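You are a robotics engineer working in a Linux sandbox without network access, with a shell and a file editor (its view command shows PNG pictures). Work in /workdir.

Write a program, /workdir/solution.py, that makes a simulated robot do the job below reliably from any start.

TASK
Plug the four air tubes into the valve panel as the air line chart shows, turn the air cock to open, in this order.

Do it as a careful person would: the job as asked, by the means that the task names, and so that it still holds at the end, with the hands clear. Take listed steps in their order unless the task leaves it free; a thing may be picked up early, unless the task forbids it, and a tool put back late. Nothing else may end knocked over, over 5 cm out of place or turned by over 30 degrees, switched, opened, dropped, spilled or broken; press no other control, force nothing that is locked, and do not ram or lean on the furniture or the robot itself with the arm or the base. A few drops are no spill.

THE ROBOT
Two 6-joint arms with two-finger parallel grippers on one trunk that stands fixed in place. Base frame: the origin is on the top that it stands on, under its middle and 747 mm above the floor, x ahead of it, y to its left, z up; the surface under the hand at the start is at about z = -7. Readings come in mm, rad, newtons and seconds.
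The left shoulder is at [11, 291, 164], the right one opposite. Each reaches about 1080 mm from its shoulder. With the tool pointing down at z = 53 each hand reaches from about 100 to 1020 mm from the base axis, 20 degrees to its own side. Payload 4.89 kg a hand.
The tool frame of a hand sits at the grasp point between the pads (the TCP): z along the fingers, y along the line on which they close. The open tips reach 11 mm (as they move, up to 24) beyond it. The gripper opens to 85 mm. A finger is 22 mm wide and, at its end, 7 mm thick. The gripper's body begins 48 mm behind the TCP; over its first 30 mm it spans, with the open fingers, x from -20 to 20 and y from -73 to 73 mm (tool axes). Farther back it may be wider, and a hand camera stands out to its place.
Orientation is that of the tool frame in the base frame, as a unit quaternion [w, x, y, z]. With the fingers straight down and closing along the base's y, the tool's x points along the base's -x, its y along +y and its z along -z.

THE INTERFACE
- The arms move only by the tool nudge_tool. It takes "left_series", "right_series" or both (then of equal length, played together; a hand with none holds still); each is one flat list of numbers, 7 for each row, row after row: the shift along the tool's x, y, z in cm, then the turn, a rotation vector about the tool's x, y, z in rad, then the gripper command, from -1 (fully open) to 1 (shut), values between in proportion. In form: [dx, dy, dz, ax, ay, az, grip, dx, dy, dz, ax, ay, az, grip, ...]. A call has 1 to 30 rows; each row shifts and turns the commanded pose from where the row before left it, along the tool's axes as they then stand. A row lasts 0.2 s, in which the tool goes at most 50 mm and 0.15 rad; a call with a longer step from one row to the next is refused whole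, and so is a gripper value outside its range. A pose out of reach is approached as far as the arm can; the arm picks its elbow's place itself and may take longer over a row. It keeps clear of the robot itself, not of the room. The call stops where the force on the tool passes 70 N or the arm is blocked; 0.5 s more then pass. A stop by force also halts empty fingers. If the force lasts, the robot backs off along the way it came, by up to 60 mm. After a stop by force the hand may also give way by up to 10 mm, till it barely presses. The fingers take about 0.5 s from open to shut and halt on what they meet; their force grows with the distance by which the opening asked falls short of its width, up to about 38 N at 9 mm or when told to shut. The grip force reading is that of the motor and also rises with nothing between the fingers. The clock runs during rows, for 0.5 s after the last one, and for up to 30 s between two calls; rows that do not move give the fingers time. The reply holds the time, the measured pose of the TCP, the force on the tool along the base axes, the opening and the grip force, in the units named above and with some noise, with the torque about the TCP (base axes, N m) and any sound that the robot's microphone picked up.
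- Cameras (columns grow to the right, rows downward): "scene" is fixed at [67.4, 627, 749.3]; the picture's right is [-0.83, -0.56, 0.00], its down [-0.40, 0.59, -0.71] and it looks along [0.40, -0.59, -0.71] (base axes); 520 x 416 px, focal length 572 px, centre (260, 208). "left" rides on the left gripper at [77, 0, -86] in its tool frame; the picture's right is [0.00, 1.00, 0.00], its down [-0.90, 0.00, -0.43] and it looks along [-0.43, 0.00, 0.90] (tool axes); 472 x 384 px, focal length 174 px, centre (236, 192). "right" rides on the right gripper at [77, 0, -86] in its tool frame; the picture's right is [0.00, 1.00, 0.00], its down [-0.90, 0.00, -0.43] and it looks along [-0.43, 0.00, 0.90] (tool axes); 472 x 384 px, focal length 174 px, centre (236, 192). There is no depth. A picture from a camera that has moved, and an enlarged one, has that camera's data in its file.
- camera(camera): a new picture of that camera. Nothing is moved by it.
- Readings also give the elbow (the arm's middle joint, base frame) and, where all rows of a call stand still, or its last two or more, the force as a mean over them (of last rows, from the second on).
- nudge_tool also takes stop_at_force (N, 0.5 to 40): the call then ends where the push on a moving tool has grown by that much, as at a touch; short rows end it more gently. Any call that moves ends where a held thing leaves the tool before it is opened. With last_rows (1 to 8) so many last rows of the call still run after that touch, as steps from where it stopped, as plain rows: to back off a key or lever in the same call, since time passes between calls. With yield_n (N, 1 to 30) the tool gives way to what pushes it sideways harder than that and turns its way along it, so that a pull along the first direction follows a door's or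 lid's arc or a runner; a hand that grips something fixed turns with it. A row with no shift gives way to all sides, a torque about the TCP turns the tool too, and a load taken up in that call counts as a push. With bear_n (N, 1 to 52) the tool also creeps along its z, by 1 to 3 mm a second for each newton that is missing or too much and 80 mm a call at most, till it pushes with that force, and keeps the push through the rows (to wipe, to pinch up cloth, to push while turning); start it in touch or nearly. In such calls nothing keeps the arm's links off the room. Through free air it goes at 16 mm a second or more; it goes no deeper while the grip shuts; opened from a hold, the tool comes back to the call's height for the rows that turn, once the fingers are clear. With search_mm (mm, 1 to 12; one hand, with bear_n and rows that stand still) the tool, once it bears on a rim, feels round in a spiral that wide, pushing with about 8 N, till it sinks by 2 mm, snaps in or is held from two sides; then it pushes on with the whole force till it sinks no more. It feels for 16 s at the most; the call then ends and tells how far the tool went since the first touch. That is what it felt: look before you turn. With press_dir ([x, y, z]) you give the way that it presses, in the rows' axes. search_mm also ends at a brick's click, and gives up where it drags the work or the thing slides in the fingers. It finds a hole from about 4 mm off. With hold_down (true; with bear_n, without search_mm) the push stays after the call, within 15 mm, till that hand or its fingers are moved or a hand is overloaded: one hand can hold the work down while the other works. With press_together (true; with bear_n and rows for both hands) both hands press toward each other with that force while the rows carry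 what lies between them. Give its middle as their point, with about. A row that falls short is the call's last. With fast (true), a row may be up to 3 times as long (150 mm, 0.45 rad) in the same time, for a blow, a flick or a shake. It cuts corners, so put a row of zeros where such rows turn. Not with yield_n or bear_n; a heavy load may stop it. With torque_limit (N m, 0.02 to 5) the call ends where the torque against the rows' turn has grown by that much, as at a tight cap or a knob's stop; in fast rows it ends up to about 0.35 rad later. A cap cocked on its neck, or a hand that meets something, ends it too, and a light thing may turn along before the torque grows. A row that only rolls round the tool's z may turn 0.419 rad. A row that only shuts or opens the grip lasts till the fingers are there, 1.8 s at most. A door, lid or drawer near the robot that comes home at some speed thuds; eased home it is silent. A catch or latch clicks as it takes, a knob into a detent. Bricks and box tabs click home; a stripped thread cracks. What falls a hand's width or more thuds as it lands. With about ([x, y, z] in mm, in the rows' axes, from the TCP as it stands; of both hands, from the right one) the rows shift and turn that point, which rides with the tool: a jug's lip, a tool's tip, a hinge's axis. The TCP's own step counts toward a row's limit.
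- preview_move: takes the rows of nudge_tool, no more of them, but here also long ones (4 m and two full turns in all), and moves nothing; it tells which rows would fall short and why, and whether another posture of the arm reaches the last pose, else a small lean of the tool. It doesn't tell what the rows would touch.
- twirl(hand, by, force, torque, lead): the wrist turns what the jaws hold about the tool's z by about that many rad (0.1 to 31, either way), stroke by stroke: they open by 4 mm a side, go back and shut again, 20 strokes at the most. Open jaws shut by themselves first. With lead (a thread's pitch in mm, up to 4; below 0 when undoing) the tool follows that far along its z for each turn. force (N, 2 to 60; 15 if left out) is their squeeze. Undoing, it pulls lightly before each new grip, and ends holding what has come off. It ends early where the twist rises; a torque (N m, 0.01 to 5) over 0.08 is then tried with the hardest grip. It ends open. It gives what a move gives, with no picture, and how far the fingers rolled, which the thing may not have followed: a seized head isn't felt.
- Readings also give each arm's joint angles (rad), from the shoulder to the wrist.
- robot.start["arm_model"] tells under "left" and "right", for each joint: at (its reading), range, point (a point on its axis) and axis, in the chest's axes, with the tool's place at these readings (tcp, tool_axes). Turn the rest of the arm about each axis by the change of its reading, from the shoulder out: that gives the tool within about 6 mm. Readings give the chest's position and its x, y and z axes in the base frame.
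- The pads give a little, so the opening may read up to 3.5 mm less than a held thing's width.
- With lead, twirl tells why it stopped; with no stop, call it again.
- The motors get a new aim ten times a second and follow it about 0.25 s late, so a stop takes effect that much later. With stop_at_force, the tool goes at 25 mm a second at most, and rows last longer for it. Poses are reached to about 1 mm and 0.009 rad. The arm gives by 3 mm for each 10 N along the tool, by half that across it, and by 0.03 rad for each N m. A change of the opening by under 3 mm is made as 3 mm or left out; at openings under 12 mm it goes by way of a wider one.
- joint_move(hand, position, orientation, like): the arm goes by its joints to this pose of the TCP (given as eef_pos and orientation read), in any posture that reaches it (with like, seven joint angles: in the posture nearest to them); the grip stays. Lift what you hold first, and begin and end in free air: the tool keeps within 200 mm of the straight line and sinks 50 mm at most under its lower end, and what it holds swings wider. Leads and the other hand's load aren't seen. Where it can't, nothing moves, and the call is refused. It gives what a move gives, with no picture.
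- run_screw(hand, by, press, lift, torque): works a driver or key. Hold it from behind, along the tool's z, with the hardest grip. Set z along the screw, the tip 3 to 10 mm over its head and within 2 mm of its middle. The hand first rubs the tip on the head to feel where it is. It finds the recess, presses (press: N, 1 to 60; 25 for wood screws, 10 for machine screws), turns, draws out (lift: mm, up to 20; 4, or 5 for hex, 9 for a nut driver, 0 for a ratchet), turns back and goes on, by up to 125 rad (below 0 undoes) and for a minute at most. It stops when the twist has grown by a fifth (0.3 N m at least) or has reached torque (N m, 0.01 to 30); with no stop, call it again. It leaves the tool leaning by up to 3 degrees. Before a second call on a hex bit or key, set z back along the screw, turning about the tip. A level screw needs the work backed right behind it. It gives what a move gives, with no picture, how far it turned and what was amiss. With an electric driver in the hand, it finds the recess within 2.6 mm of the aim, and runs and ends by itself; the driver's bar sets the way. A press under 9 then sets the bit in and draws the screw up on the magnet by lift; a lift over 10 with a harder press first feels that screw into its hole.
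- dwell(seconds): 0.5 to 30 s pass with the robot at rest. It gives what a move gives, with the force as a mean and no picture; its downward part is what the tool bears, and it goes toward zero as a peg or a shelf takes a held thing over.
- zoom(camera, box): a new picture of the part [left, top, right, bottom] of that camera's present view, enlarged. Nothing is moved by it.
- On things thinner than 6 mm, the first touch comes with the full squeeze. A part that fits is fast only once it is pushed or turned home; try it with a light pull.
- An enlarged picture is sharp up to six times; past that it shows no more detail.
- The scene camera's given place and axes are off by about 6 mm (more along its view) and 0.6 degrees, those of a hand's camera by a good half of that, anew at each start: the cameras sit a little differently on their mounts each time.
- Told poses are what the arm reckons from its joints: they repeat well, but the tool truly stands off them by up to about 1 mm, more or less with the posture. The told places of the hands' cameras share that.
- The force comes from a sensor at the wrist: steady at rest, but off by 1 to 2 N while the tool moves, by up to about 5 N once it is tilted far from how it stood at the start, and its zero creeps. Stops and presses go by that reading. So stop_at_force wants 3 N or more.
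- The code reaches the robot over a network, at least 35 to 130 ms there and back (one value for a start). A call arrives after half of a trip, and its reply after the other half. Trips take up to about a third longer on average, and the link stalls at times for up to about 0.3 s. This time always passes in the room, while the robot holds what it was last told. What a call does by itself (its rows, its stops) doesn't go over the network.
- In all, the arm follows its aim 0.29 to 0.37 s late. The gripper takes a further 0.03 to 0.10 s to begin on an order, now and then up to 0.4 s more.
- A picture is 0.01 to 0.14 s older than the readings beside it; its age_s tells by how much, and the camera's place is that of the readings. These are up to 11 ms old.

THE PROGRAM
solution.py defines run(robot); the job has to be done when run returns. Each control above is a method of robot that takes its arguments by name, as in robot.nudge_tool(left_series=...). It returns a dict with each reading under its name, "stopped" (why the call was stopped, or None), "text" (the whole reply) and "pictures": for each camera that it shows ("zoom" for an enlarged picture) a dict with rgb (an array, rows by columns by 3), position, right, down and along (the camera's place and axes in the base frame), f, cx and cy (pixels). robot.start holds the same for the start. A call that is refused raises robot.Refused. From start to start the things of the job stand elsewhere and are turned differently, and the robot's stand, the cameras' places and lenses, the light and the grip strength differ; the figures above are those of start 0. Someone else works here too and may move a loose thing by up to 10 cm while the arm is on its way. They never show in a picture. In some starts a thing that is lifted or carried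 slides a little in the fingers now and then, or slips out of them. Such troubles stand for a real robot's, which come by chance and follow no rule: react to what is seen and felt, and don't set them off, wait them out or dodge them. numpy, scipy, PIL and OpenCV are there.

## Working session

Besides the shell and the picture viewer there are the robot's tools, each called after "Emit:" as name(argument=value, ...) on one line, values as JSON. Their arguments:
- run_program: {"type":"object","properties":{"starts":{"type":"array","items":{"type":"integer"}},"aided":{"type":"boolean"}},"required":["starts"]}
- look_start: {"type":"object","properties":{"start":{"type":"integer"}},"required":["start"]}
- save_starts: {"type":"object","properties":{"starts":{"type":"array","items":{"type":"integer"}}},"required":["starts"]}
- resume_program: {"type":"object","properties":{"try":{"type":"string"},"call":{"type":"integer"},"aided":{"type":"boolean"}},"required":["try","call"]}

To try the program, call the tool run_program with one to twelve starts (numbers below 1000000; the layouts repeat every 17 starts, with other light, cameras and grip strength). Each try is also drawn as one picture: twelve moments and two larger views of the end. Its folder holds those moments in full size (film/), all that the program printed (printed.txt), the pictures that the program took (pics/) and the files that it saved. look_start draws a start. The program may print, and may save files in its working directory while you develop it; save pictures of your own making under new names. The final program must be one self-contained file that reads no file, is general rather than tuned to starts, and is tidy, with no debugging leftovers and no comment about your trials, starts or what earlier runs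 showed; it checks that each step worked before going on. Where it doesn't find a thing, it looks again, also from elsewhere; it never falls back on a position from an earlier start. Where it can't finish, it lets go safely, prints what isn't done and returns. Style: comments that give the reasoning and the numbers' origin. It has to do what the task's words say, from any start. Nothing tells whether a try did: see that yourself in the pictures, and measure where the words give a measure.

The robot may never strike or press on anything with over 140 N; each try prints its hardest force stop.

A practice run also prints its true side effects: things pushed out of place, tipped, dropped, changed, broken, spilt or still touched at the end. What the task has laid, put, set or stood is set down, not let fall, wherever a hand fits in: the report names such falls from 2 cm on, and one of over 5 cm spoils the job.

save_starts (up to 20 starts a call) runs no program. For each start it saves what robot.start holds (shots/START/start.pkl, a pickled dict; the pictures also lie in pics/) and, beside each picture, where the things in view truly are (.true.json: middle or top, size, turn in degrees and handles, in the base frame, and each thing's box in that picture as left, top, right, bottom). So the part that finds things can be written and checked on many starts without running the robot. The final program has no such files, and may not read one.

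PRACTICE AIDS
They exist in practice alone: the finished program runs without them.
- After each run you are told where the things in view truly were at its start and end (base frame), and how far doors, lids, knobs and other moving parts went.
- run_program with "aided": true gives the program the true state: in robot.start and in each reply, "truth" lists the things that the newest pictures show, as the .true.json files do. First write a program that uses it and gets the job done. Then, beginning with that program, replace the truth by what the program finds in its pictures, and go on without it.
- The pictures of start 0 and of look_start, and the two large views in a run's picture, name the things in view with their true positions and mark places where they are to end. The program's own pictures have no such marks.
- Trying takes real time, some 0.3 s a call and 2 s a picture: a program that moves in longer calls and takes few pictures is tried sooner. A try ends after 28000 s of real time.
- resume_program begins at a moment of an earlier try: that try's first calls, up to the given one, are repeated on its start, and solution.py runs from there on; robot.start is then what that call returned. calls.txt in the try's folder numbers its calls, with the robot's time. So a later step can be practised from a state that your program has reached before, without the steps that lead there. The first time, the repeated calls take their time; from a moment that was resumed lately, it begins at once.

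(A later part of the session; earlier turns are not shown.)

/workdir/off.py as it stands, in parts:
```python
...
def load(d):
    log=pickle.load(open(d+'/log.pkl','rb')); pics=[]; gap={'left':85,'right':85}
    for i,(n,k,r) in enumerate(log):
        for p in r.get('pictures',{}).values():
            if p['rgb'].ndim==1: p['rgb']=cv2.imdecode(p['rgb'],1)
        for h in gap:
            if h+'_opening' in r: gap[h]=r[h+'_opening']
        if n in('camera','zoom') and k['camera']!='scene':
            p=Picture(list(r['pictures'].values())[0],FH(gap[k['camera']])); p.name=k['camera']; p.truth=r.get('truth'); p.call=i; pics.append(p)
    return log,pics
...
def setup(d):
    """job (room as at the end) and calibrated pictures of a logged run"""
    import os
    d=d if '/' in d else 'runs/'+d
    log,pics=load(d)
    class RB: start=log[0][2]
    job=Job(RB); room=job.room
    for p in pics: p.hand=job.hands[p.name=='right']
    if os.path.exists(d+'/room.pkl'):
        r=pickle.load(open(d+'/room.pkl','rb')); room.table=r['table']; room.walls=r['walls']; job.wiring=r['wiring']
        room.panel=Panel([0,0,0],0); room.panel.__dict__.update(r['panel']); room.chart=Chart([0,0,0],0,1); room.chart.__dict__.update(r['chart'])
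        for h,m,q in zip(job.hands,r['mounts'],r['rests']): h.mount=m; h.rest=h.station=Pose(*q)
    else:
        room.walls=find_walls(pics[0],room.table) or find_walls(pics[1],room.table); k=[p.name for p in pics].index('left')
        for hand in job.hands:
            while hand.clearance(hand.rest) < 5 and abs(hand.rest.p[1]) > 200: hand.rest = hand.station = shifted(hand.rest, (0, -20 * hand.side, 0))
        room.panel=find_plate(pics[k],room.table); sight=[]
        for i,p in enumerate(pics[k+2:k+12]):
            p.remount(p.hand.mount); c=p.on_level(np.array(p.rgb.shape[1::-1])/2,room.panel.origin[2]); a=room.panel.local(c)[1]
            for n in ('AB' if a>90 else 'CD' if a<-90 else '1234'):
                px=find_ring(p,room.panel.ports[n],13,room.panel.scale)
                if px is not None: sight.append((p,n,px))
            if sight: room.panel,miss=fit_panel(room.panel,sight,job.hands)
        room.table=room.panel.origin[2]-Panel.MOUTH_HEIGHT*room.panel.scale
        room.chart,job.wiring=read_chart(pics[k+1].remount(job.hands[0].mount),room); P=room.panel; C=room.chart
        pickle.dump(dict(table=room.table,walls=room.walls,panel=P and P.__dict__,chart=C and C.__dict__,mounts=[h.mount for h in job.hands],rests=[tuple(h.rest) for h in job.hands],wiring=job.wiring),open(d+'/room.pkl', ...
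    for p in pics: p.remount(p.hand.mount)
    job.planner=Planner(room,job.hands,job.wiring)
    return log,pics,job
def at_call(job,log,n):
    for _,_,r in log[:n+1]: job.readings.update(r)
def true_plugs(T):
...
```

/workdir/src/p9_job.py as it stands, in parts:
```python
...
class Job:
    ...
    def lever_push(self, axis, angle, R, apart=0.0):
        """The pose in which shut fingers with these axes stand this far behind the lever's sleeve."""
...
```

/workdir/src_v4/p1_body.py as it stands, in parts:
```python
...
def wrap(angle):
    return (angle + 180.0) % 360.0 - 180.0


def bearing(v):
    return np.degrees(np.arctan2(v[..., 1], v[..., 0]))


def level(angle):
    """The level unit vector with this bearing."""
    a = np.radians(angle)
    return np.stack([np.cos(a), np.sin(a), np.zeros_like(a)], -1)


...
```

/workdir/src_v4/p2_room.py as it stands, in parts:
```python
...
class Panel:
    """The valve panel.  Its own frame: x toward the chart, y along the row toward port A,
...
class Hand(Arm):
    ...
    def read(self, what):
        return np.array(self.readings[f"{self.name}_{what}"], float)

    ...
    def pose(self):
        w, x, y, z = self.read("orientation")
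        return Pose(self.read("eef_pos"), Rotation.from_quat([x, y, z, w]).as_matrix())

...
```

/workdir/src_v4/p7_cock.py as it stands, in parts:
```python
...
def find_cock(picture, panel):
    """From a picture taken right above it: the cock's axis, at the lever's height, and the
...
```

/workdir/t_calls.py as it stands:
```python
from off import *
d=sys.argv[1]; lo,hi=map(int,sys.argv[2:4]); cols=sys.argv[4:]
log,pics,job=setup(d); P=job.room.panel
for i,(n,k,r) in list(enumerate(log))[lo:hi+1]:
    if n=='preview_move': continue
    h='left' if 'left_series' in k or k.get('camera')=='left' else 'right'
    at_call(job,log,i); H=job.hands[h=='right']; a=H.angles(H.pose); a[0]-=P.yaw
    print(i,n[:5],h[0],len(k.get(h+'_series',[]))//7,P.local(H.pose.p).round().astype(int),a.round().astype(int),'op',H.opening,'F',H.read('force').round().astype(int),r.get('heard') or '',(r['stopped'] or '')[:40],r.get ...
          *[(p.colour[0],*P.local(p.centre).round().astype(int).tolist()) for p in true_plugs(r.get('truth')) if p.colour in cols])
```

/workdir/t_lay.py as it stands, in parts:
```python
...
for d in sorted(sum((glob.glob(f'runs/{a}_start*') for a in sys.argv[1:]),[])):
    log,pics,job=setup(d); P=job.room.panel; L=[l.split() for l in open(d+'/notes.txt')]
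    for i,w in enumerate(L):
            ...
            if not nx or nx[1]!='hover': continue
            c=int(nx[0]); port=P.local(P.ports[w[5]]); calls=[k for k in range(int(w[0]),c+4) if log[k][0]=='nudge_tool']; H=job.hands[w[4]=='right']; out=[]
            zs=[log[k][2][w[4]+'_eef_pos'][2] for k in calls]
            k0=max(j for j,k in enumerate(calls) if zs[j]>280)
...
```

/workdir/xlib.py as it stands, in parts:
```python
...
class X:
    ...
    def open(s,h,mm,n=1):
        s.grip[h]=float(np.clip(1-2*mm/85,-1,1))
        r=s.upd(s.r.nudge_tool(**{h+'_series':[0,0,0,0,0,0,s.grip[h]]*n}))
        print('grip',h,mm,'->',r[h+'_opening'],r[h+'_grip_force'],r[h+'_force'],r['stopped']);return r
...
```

```bash
cd /workdir && cat t_lay.py; cat > t_land.py <<'E'
from off import *
rows=[]
for d in sorted(sum((glob.glob(f'runs/{p}*') for p in sys.argv[1:]),[])):
    log=pickle.load(open(d+'/log.pkl','rb')); r=pickle.load(open(d+'/room.pkl','rb')); P=Panel([0,0,0],0); P.__dict__.update(r['panel'])
    L=[l.split() for l in open(d+'/notes.txt')]
    for i,w in enumerate(L):
        if w[1]=='next' and w[9]!='None':
            nxt=[v for v in L[i+1:i+12]]
            k=next((j for j,v in enumerate(nxt) if v[1] in('seen','SETBACK')),None)
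            if k is None or nxt[k][1]=='SETBACK': continue
            hov=int([v for v in nxt if v[1]=='hover'][0][0]); call=int(nxt[k][0]); port=P.ports[w[5]]; sw=float(w[7]); lay=float(w[9]); s=np.sign(lay-sw)
            def free(c):
                while not [p for p in true_plugs(log[c][2].get('truth')) if p.colour==w[2]]: c-=1
                H=np.array(log[c][2].get(w[4]+'_eef_pos',port)) if c<hov else port
                return max((p for p in true_plugs(log[c][2]['truth']) if p.colour==w[2]),key=lambda p:np.linalg.norm(p.centre-H))
            nud=[c for c in range(int(w[0]),hov+1) if log[c][0]=='nudge_tool']
            zs=[log[c][2][w[4]+'_eef_pos'][2] for c in nud]; hi=[c for c,z in zip(nud,zs) if z>280][-1]; lo=nud[nud.index(hi)+1]
            b=lambda c: round(wrap(bearing(free(c).centre-port)-P.yaw))
            f=free(call)
            rows.append((w[5],sw,lay,f'{d[5:]:14} {w[2][0]}{w[4][0]}{w[5]} sw {sw:4.0f} lay {lay:4.0f} sl {w[11]} pred {sw+95*s:4.0f} hi {b(hi):4} z {free(hi).centre[2]-r["table"]:4.0f} lo {b(lo):4} end {b(call):4} over {s*(b(call)-sw-95*s):4.0f} r {np.hypot(*(f.centre-port)[:2]):.0f} z {f.centre[2]-r["table"]:.0f}',s*(b(call)-sw-95*s)))
for r in sorted(rows): print(r[3])
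o=np.array([r[4] for r in rows]); print(len(o),np.percentile(o,[2,10,25,50,75,90,98]))
E
python t_land.py 024 027 030
```

```text
from off import *
import os
for d in sorted(sum((glob.glob(f'runs/{a}_start*') for a in sys.argv[1:]),[])):
    log,pics,job=setup(d); P=job.room.panel; L=[l.split() for l in open(d+'/notes.txt')]
    for i,w in enumerate(L):
        if w[1]=='next' and w[9]!='None':
            nx=next((u for u in L[i+1:] if u[1] in('hover','next')),None)
            if not nx or nx[1]!='hover': continue
            c=int(nx[0]); port=P.local(P.ports[w[5]]); calls=[k for k in range(int(w[0]),c+4) if log[k][0]=='nudge_tool']; H=job.hands[w[4]=='right']; out=[]
            zs=[log[k][2][w[4]+'_eef_pos'][2] for k in calls]
            k0=max(j for j,k in enumerate(calls) if zs[j]>280)
            for k in calls[k0:k0+4]+calls[-1:]:
                at_call(job,log,k); ps=[p for p in true_plugs(log[k][2].get('truth')) if p.colour==w[2] and np.linalg.norm(p.centre-H.pose.p)>60 and np.linalg.norm(p.centre-P.ports[w[5]])>30]
                if ps: q=P.local(ps[0].centre)-port; out.append(f'{bearing(q):4.0f}/{np.hypot(*q[:2]):3.0f}/{q[2]+45:3.0f}')
                else: out.append('      -     ')
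            print(d[5:].replace('start',''),w[2][0]+w[4][0].upper()+w[5],'sw',w[7][:-2],'lay',w[9][:-2],'sl',w[11],*out,'t',nx[10] if len(nx)>10 else '')
024_start14    br1 sw  -35 lay   30 sl 45 pred   60 hi   41 z   64 lo   50 end   58 over   -2 r 302 z 11
024_start16    br1 sw  -35 lay   30 sl 45 pred   60 hi   45 z  101 lo   49 end   53 over   -7 r 289 z 13
024_start18    br1 sw  -35 lay   30 sl 45 pred   60 hi   46 z   63 lo   53 end   63 over    3 r 309 z 13
024_start6     br1 sw  -35 lay   30 sl 30 pred   60 hi   37 z   88 lo   44 end   48 over  -12 r 297 z 11
027_start0     br1 sw  -35 lay   30 sl 45 pred   60 hi   36 z   79 lo   49 end   52 over   -8 r 285 z 10
027_start13    br1 sw  -35 lay   30 sl 45 pred   60 hi   65 z   90 lo   48 end   65 over    5 r 289 z 11
027_start2     br1 sw  -35 lay   30 sl 45 pred   60 hi   55 z   73 lo   48 end   56 over   -4 r 285 z 12
027_start5     br1 sw  -35 lay   30 sl 53 pred   60 hi   30 z   66 lo   49 end   49 over  -11 r 312 z 10
027_start7     br1 sw  -35 lay   30 sl 45 pred   60 hi   45 z   96 lo   50 end   58 over   -2 r 298 z 11
027_start8     br1 sw  -35 lay   30 sl 45 pred   60 hi   35 z   73 lo   52 end   60 over    0 r 296 z 11
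030_start0     br1 sw  -35 lay   30 sl 45 pred   60 hi   36 z   80 lo   50 end   54 over   -6 r 285 z 11
030_start103   br1 sw  -35 lay   30 sl 45 pred   60 hi   41 z   70 lo   52 end   62 over    2 r 307 z 12
030_start108   br1 sw  -35 lay   30 sl 37 pred   60 hi   36 z   71 lo   41 end   44 over  -16 r 296 z 12
030_start109   br1 sw  -35 lay   30 sl 45 pred   60 hi   38 z   74 lo   52 end   63 over    3 r 301 z 11
030_start110   br1 sw  -35 lay   30 sl 45 pred   60 hi   32 z   71 lo   47 end   50 over  -10 r 297 z 12
030_start13    br1 sw  -35 lay   30 sl 45 pred   60 hi   64 z   89 lo   44 end   56 over   -4 r 283 z 11
030_start5     br1 sw  -35 lay   30 sl 45 pred   60 hi   49 z   76 lo   48 end   53 over   -7 r 289 z 10
027_start12    br1 sw  -35 lay   40 sl 30 pred   60 hi   40 z   63 lo   47 end   50 over  -10 r 295 z 14
030_start12    br1 sw  -35 lay   40 sl 30 pred   60 hi   42 z  101 lo   49 end   51 over   -9 r 296 z 15
024_start11    yr2 sw  -45 lay   20 sl 45 pred   50 hi   31 z   70 lo   38 end   45 over   -5 r 297 z 10
024_start14    yr2 sw  -35 lay   30 sl 45 pred   60 hi   70 z   85 lo   67 end   68 over    8 r 281 z 16
024_start16    yr2 sw  -35 lay   30 sl 45 pred   60 hi   38 z   74 lo   53 end   63 over    3 r 305 z 12
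024_start18    yr2 sw  -35 lay   30 sl 45 pred   60 hi   51 z   60 lo   50 end   52 over   -8 r 316 z 11
024_start6     yr2 sw  -35 lay   30 sl 45 pred   60 hi   38 z   71 lo   50 end   60 over    0 r 302 z 12
024_start9     yr2 sw  -35 lay   30 sl 45 pred   60 hi   35 z   67 lo   51 end   60 over    0 r 303 z 13
027_start0     yr2 sw  -35 lay   30 sl 45 pred   60 hi   52 z   82 lo   56 end   60 over    0 r 286 z 13
027_start12    yr2 sw  -35 lay   30 sl 45 pred   60 hi   30 z   56 lo   39 end   42 over  -18 r 322 z 11
027_start15    yr2 sw  -35 lay   30 sl 45 pred   60 hi   39 z   75 lo   50 end   60 over    0 r 307 z 13
027_start2     yr2 sw  -35 lay   30 sl 45 pred   60 hi   35 z   74 lo   49 end   59 over   -1 r 303 z 11
027_start3     yr2 sw  -35 lay   30 sl 45 pred   60 hi   42 z   68 lo   46 end   53 over   -7 r 310 z 11
027_start4     yr2 sw  -35 lay   30 sl 45 pred   60 hi   52 z   67 lo   50 end   64 over    4 r 314 z 12
027_start5     yr2 sw  -35 lay   30 sl 45 pred   60 hi   36 z   79 lo   50 end   53 over   -7 r 268 z 11
027_start7     yr2 sw  -35 lay   30 sl 45 pred   60 hi   34 z   74 lo   50 end   59 over   -1 r 304 z 11
027_start8     yr2 sw  -35 lay   30 sl 45 pred   60 hi   49 z   73 lo   48 end   58 over   -2 r 300 z 12
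030_start0     yr2 sw  -35 lay   30 sl 45 pred   60 hi   45 z   83 lo   52 end   63 over    3 r 285 z 14
030_start103   yr2 sw  -35 lay   30 sl 45 pred   60 hi   46 z   58 lo   44 end   48 over  -12 r 313 z 10
030_start104   yr2 sw  -35 lay   30 sl 45 pred   60 hi   37 z   74 lo   49 end   58 over   -2 r 311 z 12
030_start108   yr2 sw  -35 lay   30 sl 45 pred   60 hi   41 z   68 lo   49 end   59 over   -1 r 297 z 12
030_start109   yr2 sw  -35 lay   30 sl 45 pred   60 hi   33 z   73 lo   50 end   57 over   -3 r 302 z 11
030_start110   yr2 sw  -35 lay   30 sl 45 pred   60 hi   49 z   73 lo   48 end   51 over   -9 r 291 z 13
030_start111   yr2 sw  -35 lay   30 sl 45 pred   60 hi   36 z   70 lo   51 end   62 over    2 r 310 z 11
030_start12    yr2 sw  -35 lay   30 sl 45 pred   60 hi   30 z   55 lo   38 end   41 over  -19 r 321 z 12
030_start13    yr2 sw  -35 lay   30 sl 30 pred   60 hi   55 z   77 lo   36 end   39 over  -21 r 291 z 13
030_start3     yr2 sw  -35 lay   30 sl 45 pred   60 hi   44 z   66 lo   51 end   61 over    1 r 306 z 12
030_start4     yr2 sw  -35 lay   30 sl 45 pred   60 hi   52 z   67 lo   51 end   66 over    6 r 311 z 13
030_start5     yr2 sw  -35 lay   30 sl 45 pred   60 hi   36 z   78 lo   49 end   51 over   -9 r 272 z 11
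027_start10    yl2 sw   35 lay  -30 sl 45 pred  -60 hi  -52 z   80 lo  -46 end  -53 over   -7 r 304 z 8
030_start110   rr3 sw  -45 lay   20 sl 45 pred   50 hi   29 z   72 lo   43 end   55 over    5 r 306 z 12
024_start18    rr3 sw  -35 lay   30 sl 45 pred   60 hi   42 z   69 lo   47 end   50 over  -10 r 292 z 10
027_start7     rr3 sw  -35 lay   30 sl 45 pred   60 hi   39 z   77 lo   53 end   64 over    4 r 307 z 11
030_start103   rr3 sw  -35 lay   30 sl 45 pred   60 hi   44 z   68 lo   49 end   52 over   -8 r 291 z 11
030_start109   rr3 sw  -35 lay   30 sl 45 pred   60 hi   53 z   82 lo   50 end   63 over    3 r 299 z 12
030_start0     gr4 sw  -45 lay   20 sl 45 pred   50 hi   48 z   93 lo   41 end   50 over    0 r 298 z 5
024_start11    gl4 sw   35 lay  -30 sl 45 pred  -60 hi  -46 z   65 lo  -54 end  -65 over    5 r 310 z 13
027_start10    gl4 sw   35 lay  -30 sl 45 pred  -60 hi  -29 z   82 lo  -47 end  -52 over   -8 r 300 z 13
027_start12    gl4 sw   35 lay  -30 sl 45 pred  -60 hi  -39 z  105 lo  -54 end  -53 over   -7 r 264 z 14
030_start111   gl4 sw   35 lay  -30 sl 45 pred  -60 hi  -38 z   70 lo  -55 end  -63 over    3 r 309 z 12
030_start12    gl4 sw   35 lay  -30 sl 45 pred  -60 hi  -58 z   81 lo  -60 end  -75 over   15 r 302 z 8
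030_start13    gl4 sw   35 lay  -30 sl 45 pred  -60 hi   91 z  108 lo   75 end   82 over -142 r 100 z 43
027_start0     gl4 sw   45 lay  -20 sl 45 pred  -50 hi  -24 z   78 lo  -36 end  -40 over  -10 r 282 z 13
027_start13    gl4 sw   45 lay  -20 sl 45 pred  -50 hi   38 z   97 lo   70 end   84 over -134 r 321 z 10
027_start13    ylA sw  -55 lay   10 sl 45 pred   40 hi   12 z   76 lo   36 end   38 over   -2 r 298 z 8
027_start15    grB sw  -55 lay   10 sl 45 pred   40 hi   26 z   96 lo   29 end   33 over   -7 r 286 z 13
024_start9     grB sw  -45 lay   20 sl 45 pred   50 hi   35 z   65 lo   42 end   54 over    4 r 300 z 11
027_start13    grB sw  -45 lay   20 sl 45 pred   50 hi   45 z   82 lo   61 end   84 over   34 r 306 z 11
027_start4     grB sw  -45 lay   20 sl 45 pred   50 hi   17 z   74 lo   33 end   37 over  -13 r 301 z 11
030_start109   grB sw  -45 lay   20 sl 45 pred   50 hi   23 z   75 lo   41 end   50 over    0 r 301 z 10
030_start13    grB sw  -45 lay   20 sl 22 pred   50 hi   46 z   81 lo   55 end   83 over   33 r 303 z 12
030_start13    grB sw  -45 lay   20 sl 45 pred   50 hi   25 z   52 lo   35 end   46 over   -4 r 327 z 10
030_start3     grB sw  -45 lay   20 sl 45 pred   50 hi   45 z  148 lo   45 end   51 over    1 r 149 z 10
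030_start4     grB sw  -45 lay   20 sl 45 pred   50 hi   32 z   68 lo   42 end   55 over    5 r 298 z 10
027_start7     grB sw  -45 lay   30 sl 45 pred   50 hi   29 z   73 lo   54 end   56 over    6 r 306 z 11
024_start14    grB sw  -35 lay   30 sl 45 pred   60 hi   31 z   72 lo   51 end   59 over   -1 r 304 z 10
024_start16    grB sw  -35 lay   30 sl 45 pred   60 hi   43 z   67 lo   50 end   59 over   -1 r 298 z 11
024_start18    grB sw  -35 lay   30 sl 37 pred   60 hi   27 z   71 lo   42 end   45 over  -15 r 311 z 12
024_start6     grB sw  -35 lay   30 sl 45 pred   60 hi   43 z   67 lo   49 end   60 over    0 r 300 z 11
027_start0     grB sw  -35 lay   30 sl 45 pred   60 hi   77 z  101 lo   69 end  113 over   53 r 255 z 9
027_start5     grB sw  -35 lay   30 sl 45 pred   60 hi   53 z   83 lo   50 end   55 over   -5 r 293 z 10
027_start8     grB sw  -35 lay   30 sl 45 pred   60 hi   50 z   70 lo   50 end   64 over    4 r 301 z 16
030_start0     grB sw  -35 lay   30 sl 45 pred   60 hi   73 z   88 lo   71 end  111 over   51 r 269 z 8
030_start103   grB sw  -35 lay   30 sl 37 pred   60 hi   28 z   66 lo   38 end   40 over  -20 r 309 z 12
030_start108   grB sw  -35 lay   30 sl 45 pred   60 hi   44 z   70 lo   51 end   61 over    1 r 298 z 12
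030_start110   grB sw  -35 lay   30 sl 45 pred   60 hi   50 z   70 lo   48 end   61 over    1 r 306 z 15
030_start5     grB sw  -35 lay   30 sl 45 pred   60 hi   58 z   92 lo   53 end   59 over   -1 r 300 z 10
027_start2     grB sw  -35 lay   40 sl 45 pred   60 hi   58 z  123 lo   62 end   69 over    9 r 286 z 8
030_start104   grB sw  -35 lay   40 sl 45 pred   60 hi   61 z  118 lo   71 end   76 over   16 r 288 z 8
027_start15    blC sw   35 lay  -40 sl 45 pred  -60 hi  -49 z   69 lo  -55 end  -58 over   -2 r 277 z 13
024_start9     blC sw   35 lay  -30 sl 45 pred  -60 hi  -34 z   80 lo  -45 end  -50 over  -10 r 233 z 13
027_start10    blC sw   35 lay  -30 sl 45 pred  -60 hi  -32 z   79 lo  -47 end  -53 over   -7 r 299 z 13
027_start3     blC sw   35 lay  -30 sl 45 pred  -60 hi  -38 z   72 lo  -52 end  -60 over   -0 r 304 z 8
027_start4     blC sw   35 lay  -30 sl 45 pred  -60 hi  -44 z   66 lo  -50 end  -56 over   -4 r 300 z 11
030_start104   blC sw   35 lay  -30 sl 45 pred  -60 hi  -40 z   72 lo  -49 end  -53 over   -7 r 300 z 12
030_start111   blC sw   35 lay  -30 sl 45 pred  -60 hi  -34 z   78 lo  -43 end  -49 over  -11 r 234 z 12
030_start3     blC sw   35 lay  -30 sl 45 pred  -60 hi  -46 z   72 lo  -58 end  -65 over    5 r 308 z 8
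030_start4     blC sw   35 lay  -30 sl 45 pred  -60 hi  -48 z   67 lo  -52 end  -59 over   -1 r 303 z 11
024_start11    brC sw   45 lay  -20 sl 45 pred  -50 hi  -29 z   67 lo  -43 end  -57 over    7 r 300 z 10
024_start6     rrD sw  -45 lay   20 sl 45 pred   50 hi   32 z   73 lo   41 end   53 over    3 r 304 z 11
030_start108   rrD sw  -45 lay   20 sl 45 pred   50 hi   49 z   91 lo   33 end   36 over  -14 r 291 z 12
024_start9     rlD sw   25 lay  -40 sl 45 pred  -70 hi  -56 z   66 lo  -64 end  -84 over   14 r 301 z 12
027_start12    rlD sw   25 lay  -40 sl 45 pred  -70 hi  -61 z   74 lo  -63 end  -73 over    3 r 302 z 11
030_start12    rlD sw   25 lay  -40 sl 45 pred  -70 hi  -60 z   76 lo  -48 end  -48 over  -22 r 288 z 12
027_start0     rlD sw   35 lay  -40 sl 45 pred  -60 hi  -41 z   68 lo  -57 end  -56 over   -4 r 264 z 14
027_start15    rlD sw   35 lay  -40 sl 45 pred  -60 hi  -52 z   75 lo  -59 end  -60 over   -0 r 257 z 13
027_start8     rlD sw   35 lay  -40 sl 45 pred  -60 hi  -41 z   67 lo  -54 end  -55 over   -5 r 263 z 12
030_start0     rlD sw   35 lay  -40 sl 45 pred  -60 hi  -55 z   92 lo  -53 end  -52 over   -8 r 269 z 11
024_start11    rrD sw   35 lay  -30 sl 45 pred  -60 hi   37 z   73 lo   46 end   52 over -112 r 298 z 13
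024_start14    rlD sw   35 lay  -30 sl 45 pred  -60 hi  -66 z   83 lo  -60 end  -61 over    1 r 247 z 8
024_start16    rlD sw   35 lay  -30 sl 45 pred  -60 hi  -43 z   96 lo  -52 end  -58 over   -2 r 296 z 12
027_start10    rlD sw   35 lay  -30 sl 45 pred  -60 hi  -50 z   74 lo  -47 end  -49 over  -11 r 290 z 12
027_start13    rlD sw   35 lay  -30 sl 45 pred  -60 hi  -32 z   79 lo  -51 end  -52 over   -8 r 277 z 12
027_start2     rlD sw   35 lay  -30 sl 45 pred  -60 hi  -32 z   78 lo  -56 end  -57 over   -3 r 261 z 9
027_start3     rlD sw   35 lay  -30 sl 45 pred  -60 hi  -40 z   70 lo  -53 end  -55 over   -5 r 265 z 10
027_start4     rlD sw   35 lay  -30 sl 45 pred  -60 hi  -35 z   73 lo  -56 end  -58 over   -2 r 257 z 12
027_start5     rlD sw   35 lay  -30 sl 45 pred  -60 hi  -48 z   71 lo  -49 end  -52 over   -8 r 272 z 11
030_start104   rlD sw   35 lay  -30 sl 45 pred  -60 hi  -39 z   62 lo  -43 end  -43 over  -17 r 301 z 12
030_start111   rlD sw   35 lay  -30 sl 45 pred  -60 hi  -52 z   71 lo  -55 end  -57 over   -3 r 254 z 8
030_start13    rlD sw   35 lay  -30 sl 45 pred  -60 hi  -31 z   78 lo  -48 end  -50 over  -10 r 282 z 12
030_start3     rlD sw   35 lay  -30 sl 45 pred  -60 hi  -39 z   69 lo  -52 end  -52 over   -8 r 272 z 10
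030_start4     rlD sw   35 lay  -30 sl 45 pred  -60 hi  -30 z   69 lo  -50 end  -50 over  -10 r 278 z 11
030_start5     rlD sw   35 lay  -30 sl 45 pred  -60 hi  -54 z   76 lo  -50 end  -52 over   -8 r 270 z 11
120 [-77.8  -13.1   -8.    -2.     2.     5.1   33.62]
```

```bash
cd /workdir && python t_calls.py 030_start13 292 318 green | grep -v zoom; python t_calls.py 030_start13 383 407 green | grep -v zoom;  python t_calls.py 030_start0 103 127 green | grep -v zoom; python t_calls.py 030_start103 286 306 | grep -v zoom
```

```text
293 nudge l 1 [ 74 420   4] [-115    6  -33] op 25.5 F [0 0 1]   462.8 ('g', 57, 432, -42) ('g', 12, 116, 10)
294 nudge l 3 [ 92 407  60] [-115    6  -33] op 25.5 F [-1  0  0]   464.1 ('g', 56, 433, -42) ('g', 12, 116, 10)
296 nudge l 16 [ 52 126  48] [-165  -45    0] op 20.7 F [0 1 1]   468.5 ('g', 54, 436, -41) ('g', 12, 116, 10)
297 nudge l 7 [ 31 120  25] [-165  -45    0] op 20.7 F [0 0 1]   470.7 ('g', 54, 436, -41) ('g', 12, 116, 10)
298 nudge l 1 [ 30 121  25] [-165  -45    0] op 13.2 F [-1  3  1]   471.8 ('g', 53, 436, -42) ('g', 12, 116, 11)
299 nudge l 17 [ 30 119  58] [-165  -45    0] op 13.2 F [0 0 0] pop  476.0 ('g', 50, 432, -41) ('g', 11, 113, 42)
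301 nudge l 10 [108 142 442] [-165  -45    0] op 13.2 F [0 0 0]   478.9 ('g', -19, 244, 188) ('g', 90, 137, 428)
303 nudge l 12 [140  34 350] [-90   0   0] op 13.2 F [0 0 0]   482.3 ('g', 12, -66, 48) ('g', 140, 31, 326)
305 nudge l 1 [140  35 350] [-90   0   0] op 13.2 F [0 0 0]   483.4 ('g', 13, -74, 48) ('g', 139, 31, 327)
307 nudge l 18 [139 187  27] [-90  45   0] op 13.2 F [-2 -1  0]   488.0 ('g', 4, -159, 71) ('g', 139, 202, 8)
308 nudge l 11 [141 185 -26] [-90  45   0] op 13.2 F [-2 -1  0]   491.0 ('g', 8, -142, 83) ('g', 140, 200, -45)
309 nudge l 1 [141 185 -26] [-90  45   0] op 22.4 F [-2 -1  0]   492.1 ('g', 6, -140, 81) ('g', 145, 202, -46)
310 nudge l 4 [141 186  36] [-90  45   0] op 22.4 F [-2 -1 -1]   493.7 ('g', 6, -140, 81) ('g', 145, 202, -46)
312 nudge l 14 [196 109 316] [ 0 -3  0] op 85.1 F [ 0  0 -1]   497.5 ('g', 6, -140, 81) ('g', 145, 202, -46)
316 nudge l 6 [ 281 -111  276] [ 0 11  1] op 85.1 F [0 0 0]   499.9 ('g', 6, -140, 81) ('g', 145, 202, -46)
383 nudge r 17 [ 165 -441  503] [-8  0  0] op 26.0 F [-1  0  0]   601.5 ('g', 14, 51, -7) ('g', 0, -52, 11)
385 nudge l 29 [ 38 -65  49] [-195  -45    0] op 20.7 F [0 0 1]   608.2 ('g', 14, 51, -7) ('g', 0, -52, 11)
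386 nudge l 6 [ 20 -60  26] [-195  -45    0] op 20.7 F [-1  0  1]   610.2 ('g', 14, 51, -7) ('g', 0, -52, 11)
387 nudge l 1 [ 20 -58  26] [-195  -45    0] op 13.2 F [0 4 1]   611.3 ('g', 14, 51, -7) ('g', -1, -53, 11)
388 nudge l 16 [ 19 -61  58] [-195  -45    0] op 13.2 F [ 0  0 -1] pop  615.3 ('g', 14, 51, -7) ('g', -1, -55, 43)
390 nudge l 10 [ 99 -78 442] [-195  -45    0] op 13.2 F [-1  0 -1]   618.2 ('g', 28, 53, 174) ('g', 78, -73, 427)
392 nudge l 16 [140  35 351] [-90   0   0] op 13.2 F [0 0 0]   622.4 ('g', 100, -78, 24) ('g', 140, 31, 324)
394 nudge l 1 [140  35 351] [-90   0   0] op 13.2 F [0 0 0]   623.5 ('g', 86, -69, 24) ('g', 140, 31, 324)
396 nudge l 18 [138 186  26] [-90  45   0] op 13.2 F [-2 -1  0]   628.0 ('g', 61, -162, -37) ('g', 138, 202, 5)
397 nudge l 10 [140 186 -25] [-90  45   0] op 13.2 F [-2 -1  1]   630.8 ('g', 62, -154, -36) ('g', 139, 202, -46)
398 nudge l 1 [139 186 -26] [-90  45   0] op 22.7 F [-2 -1  1]   631.9 ('g', 61, -155, -36) ('g', 136, 202, -38)
399 nudge l 4 [139 186  37] [-90  45   0] op 22.7 F [-2 -1 -1]   633.5 ('g', 61, -155, -36) ('g', 136, 202, -38)
401 nudge l 14 [194 111 317] [ 0 -4  0] op 84.8 F [0 0 0]   637.2 ('g', 61, -155, -36) ('g', 136, 202, -38)
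405 nudge l 6 [ 280 -111  278] [ 0 11  0] op 84.8 F [0 0 0]   639.8 ('g', 61, -155, -36) ('g', 136, 202, -38)
103 nudge r 15 [ 151 -440  496] [-2  0  0] op 84.8 F [0 0 0]   134.8 ('g', -84, 381, -43) ('g', 11, 117, 10)
105 nudge l 26 [ 51 127  47] [-165  -45    0] op 20.7 F [ 2  1 -1]   140.9 ('g', -83, 384, -43) ('g', 11, 117, 10)
106 nudge l 6 [ 31 121  25] [-165  -45    0] op 20.7 F [1 1 0]   142.8 ('g', -83, 385, -43) ('g', 11, 117, 10)
107 nudge l 1 [ 31 121  25] [-165  -45    0] op 13.3 F [1 3 0]   144.0 ('g', -83, 385, -43) ('g', 11, 117, 10)
108 nudge l 17 [ 30 121  57] [-165  -45    0] op 13.3 F [ 1  1 -1] pop  148.1 ('g', -82, 386, -42) ('g', 11, 117, 43)
110 nudge l 10 [111 143 436] [-165  -45    0] op 13.3 F [ 1  1 -2]   151.0 ('g', -16, 142, 169) ('g', 93, 138, 421)
112 nudge l 12 [220  37 345] [-90   0   0] op 13.3 F [ 0  0 -1]   154.3 ('g', 184, -112, 26) ('g', 220, 34, 320)
114 nudge l 1 [220  37 345] [-90   0   0] op 13.3 F [ 0  0 -1]   155.3 ('g', 175, -105, 25) ('g', 220, 34, 320)
116 nudge l 18 [217 185  24] [-90  45   0] op 13.3 F [0 0 0]   159.8 ('g', 200, -194, -46) ('g', 216, 199, 4)
117 nudge l 10 [220 186 -26] [-90  45   0] op 13.3 F [0 0 0]   162.6 ('g', 201, -200, -46) ('g', 220, 200, -45)
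118 nudge l 1 [220 186 -26] [-90  45   0] op 22.8 F [ 0 -1  0]   163.7 ('g', 204, -199, -46) ('g', 221, 196, -45)
119 nudge l 4 [220 186  36] [-90  45   0] op 22.8 F [0 0 0]   165.3 ('g', 204, -199, -46) ('g', 221, 196, -45)
121 nudge l 14 [195 109 317] [ 0 -4  0] op 84.8 F [0 0 0]   169.0 ('g', 204, -199, -46) ('g', 221, 196, -45)
125 nudge l 6 [ 280 -111  279] [ 0 10  0] op 84.8 F [0 1 0]   171.5 ('g', 204, -199, -46) ('g', 221, 196, -45)
288 nudge r 9 [   5 -254   41] [45 30 15] op 0.0 F [ 1 -2  0]   464.2
289 nudge r 8 [   5 -254    2] [45 30 15] op 0.0 F [ 0 -2  0]   466.6
290 nudge r 20 [  16 -314    5] [46 30 15] op 0.0 F [-15  35  16]   471.4
291 nudge r 19 [  24 -324    4] [45 30 15] op 0.0 F [ 1 -2  0]  stopped in row 4 (right hand): the force 473.1
292 nudge r 5 [  22 -326   42] [45 30 15] op 0.0 F [ 1 -2  0]   474.8
294 nudge r 9 [  86 -236  132] [45 12  0] op 85.1 F [ 1 -1  0]   477.6
297 nudge r 1 [  86 -235  132] [45 12  1] op 85.1 F [ 1 -2  0]   480.4
300 nudge r 9 [  20 -322   44] [45 30  0] op 0.0 F [ 1 -2  0]   484.8
301 nudge r 9 [  20 -322    3] [45 30  0] op 0.0 F [ 1 -2  0]   487.4
302 nudge r 1 [  25 -323    4] [45 30  0] op 0.0 F [-8  2  2]   488.3
303 nudge r 14 [  26 -322    4] [45 30  0] op 0.0 F [-2 -2  0]  stopped in row 6 (right hand): the force 490.1
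304 nudge r 5 [  24 -323   44] [45 30  0] op 0.0 F [ 1 -2 -1]   491.8
306 nudge r 9 [  85 -236  132] [45 12  0] op 85.1 F [ 0 -1  0]   494.6
```

```bash
cd /workdir && cat > t_cock2.py <<'E'
from off import *
for d in sorted(sum((glob.glob(f'runs/{a}_start*') for a in sys.argv[1:]),[])):
    L=[l.split() for l in open(d+'/notes.txt')]; T=[w for w in L if w[1:3]==['NOTE','turn']]
    if not T: continue
    log,pics,job=setup(d); P=job.room.panel
    axis,a0=find_cock([p for p in pics if p.call<int(T[0][0])][-1],P); out=[]
    for w in T[:2]:
        c=int(w[0]); at_call(job,log,c); H=job.hands['right_series' in log[c][1]]; true=float(w[-1].strip('[]')); on=level(P.yaw+true-90)
        q=job.lever_push(axis,true,H.pose.R).p-H.pose.p
        out.append(f'true {true} short {q@on:5.1f} radial {q@level(P.yaw+true):5.1f} F {-H.read("force")@on:4.0f}')
    print(d[5:],*out,[w[2] for w in L if w[1]=='angle'][0],sep=' | ')
E
python t_cock2.py 027 030
```

```text
027_start0 | true 73.2 short   4.8 radial  -2.0 F   24 | true 90.0 short   6.7 radial   0.8 F    2 | 90.0
027_start10 | true 69.9 short  -1.2 radial  -0.7 F   14 | true 90.0 short   0.2 radial   2.5 F    1 | 89.5
027_start12 | true 67.4 short  -1.2 radial  -0.7 F   24 | true 90.0 short   0.5 radial   3.8 F    1 | 89.25
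027_start15 | true 73.3 short   4.3 radial  -1.2 F   21 | true 90.0 short   6.4 radial   0.8 F    1 | 90.0
027_start2 | true 66.9 short  -0.9 radial  -0.7 F   27 | true 89.8 short   1.7 radial   3.3 F   -0 | 89.0
027_start4 | true 65.9 short  -1.7 radial  -0.4 F   25 | true 88.9 short   1.0 radial   4.0 F    1 | 88.75
027_start5 | true 76.2 short   5.9 radial  -3.3 F   20 | true 90.0 short   7.8 radial   0.1 F    1 | 90.0
027_start7 | true 71.0 short   3.2 radial  -3.2 F   29 | true 90.0 short   2.1 radial   2.9 F    3 | 89.75
027_start8 | true 77.6 short   6.3 radial  -2.7 F   18 | true 90.0 short   7.8 radial  -0.1 F    2 | 89.5
030_start0 | true 74.7 short   4.4 radial  -3.1 F   24 | true 90.0 short   6.4 radial   2.1 F   -0 | 89.75
030_start103 | true 70.3 short   4.3 radial  -3.1 F   32 | true 85.3 short   3.0 radial  -0.9 F   -1 | 85.0
030_start104 | true 76.1 short   4.6 radial  -1.8 F   15 | true 90.0 short   5.4 radial  -0.3 F    1 | 89.25
030_start108 | true 77.1 short   5.9 radial  -2.4 F   16 | true 90.0 short   7.5 radial  -1.3 F    1 | 89.75
030_start109 | true 78.6 short   6.2 radial  -2.5 F   15 | true 90.0 short   7.2 radial  -1.1 F    2 | 89.25
030_start110 | true 77.8 short   6.9 radial  -3.2 F   17 | true 90.0 short   8.8 radial  -1.7 F    1 | 90.0
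030_start111 | true 75.2 short   5.5 radial  -2.6 F   19 | true 90.0 short   7.2 radial   0.6 F    1 | 90.0
030_start12 | true 67.3 short  -1.4 radial  -0.5 F   23 | true 90.0 short   0.3 radial   3.0 F    1 | 89.5
030_start13 | true 70.9 short   4.1 radial  -3.1 F   31 | true 90.0 short   6.5 radial   3.3 F    2 | 89.5
030_start3 | true 65.4 short  -1.8 radial  -1.5 F   25 | true 87.1 short  -0.2 radial   3.8 F    1 | 86.75
030_start4 | true 66.4 short  -1.0 radial  -1.3 F   26 | true 90.0 short   0.5 radial   4.3 F    2 | 90.25
030_start5 | true 75.8 short   5.9 radial  -3.5 F   20 | true 90.0 short   7.7 radial   0.8 F    0 | 89.75
```

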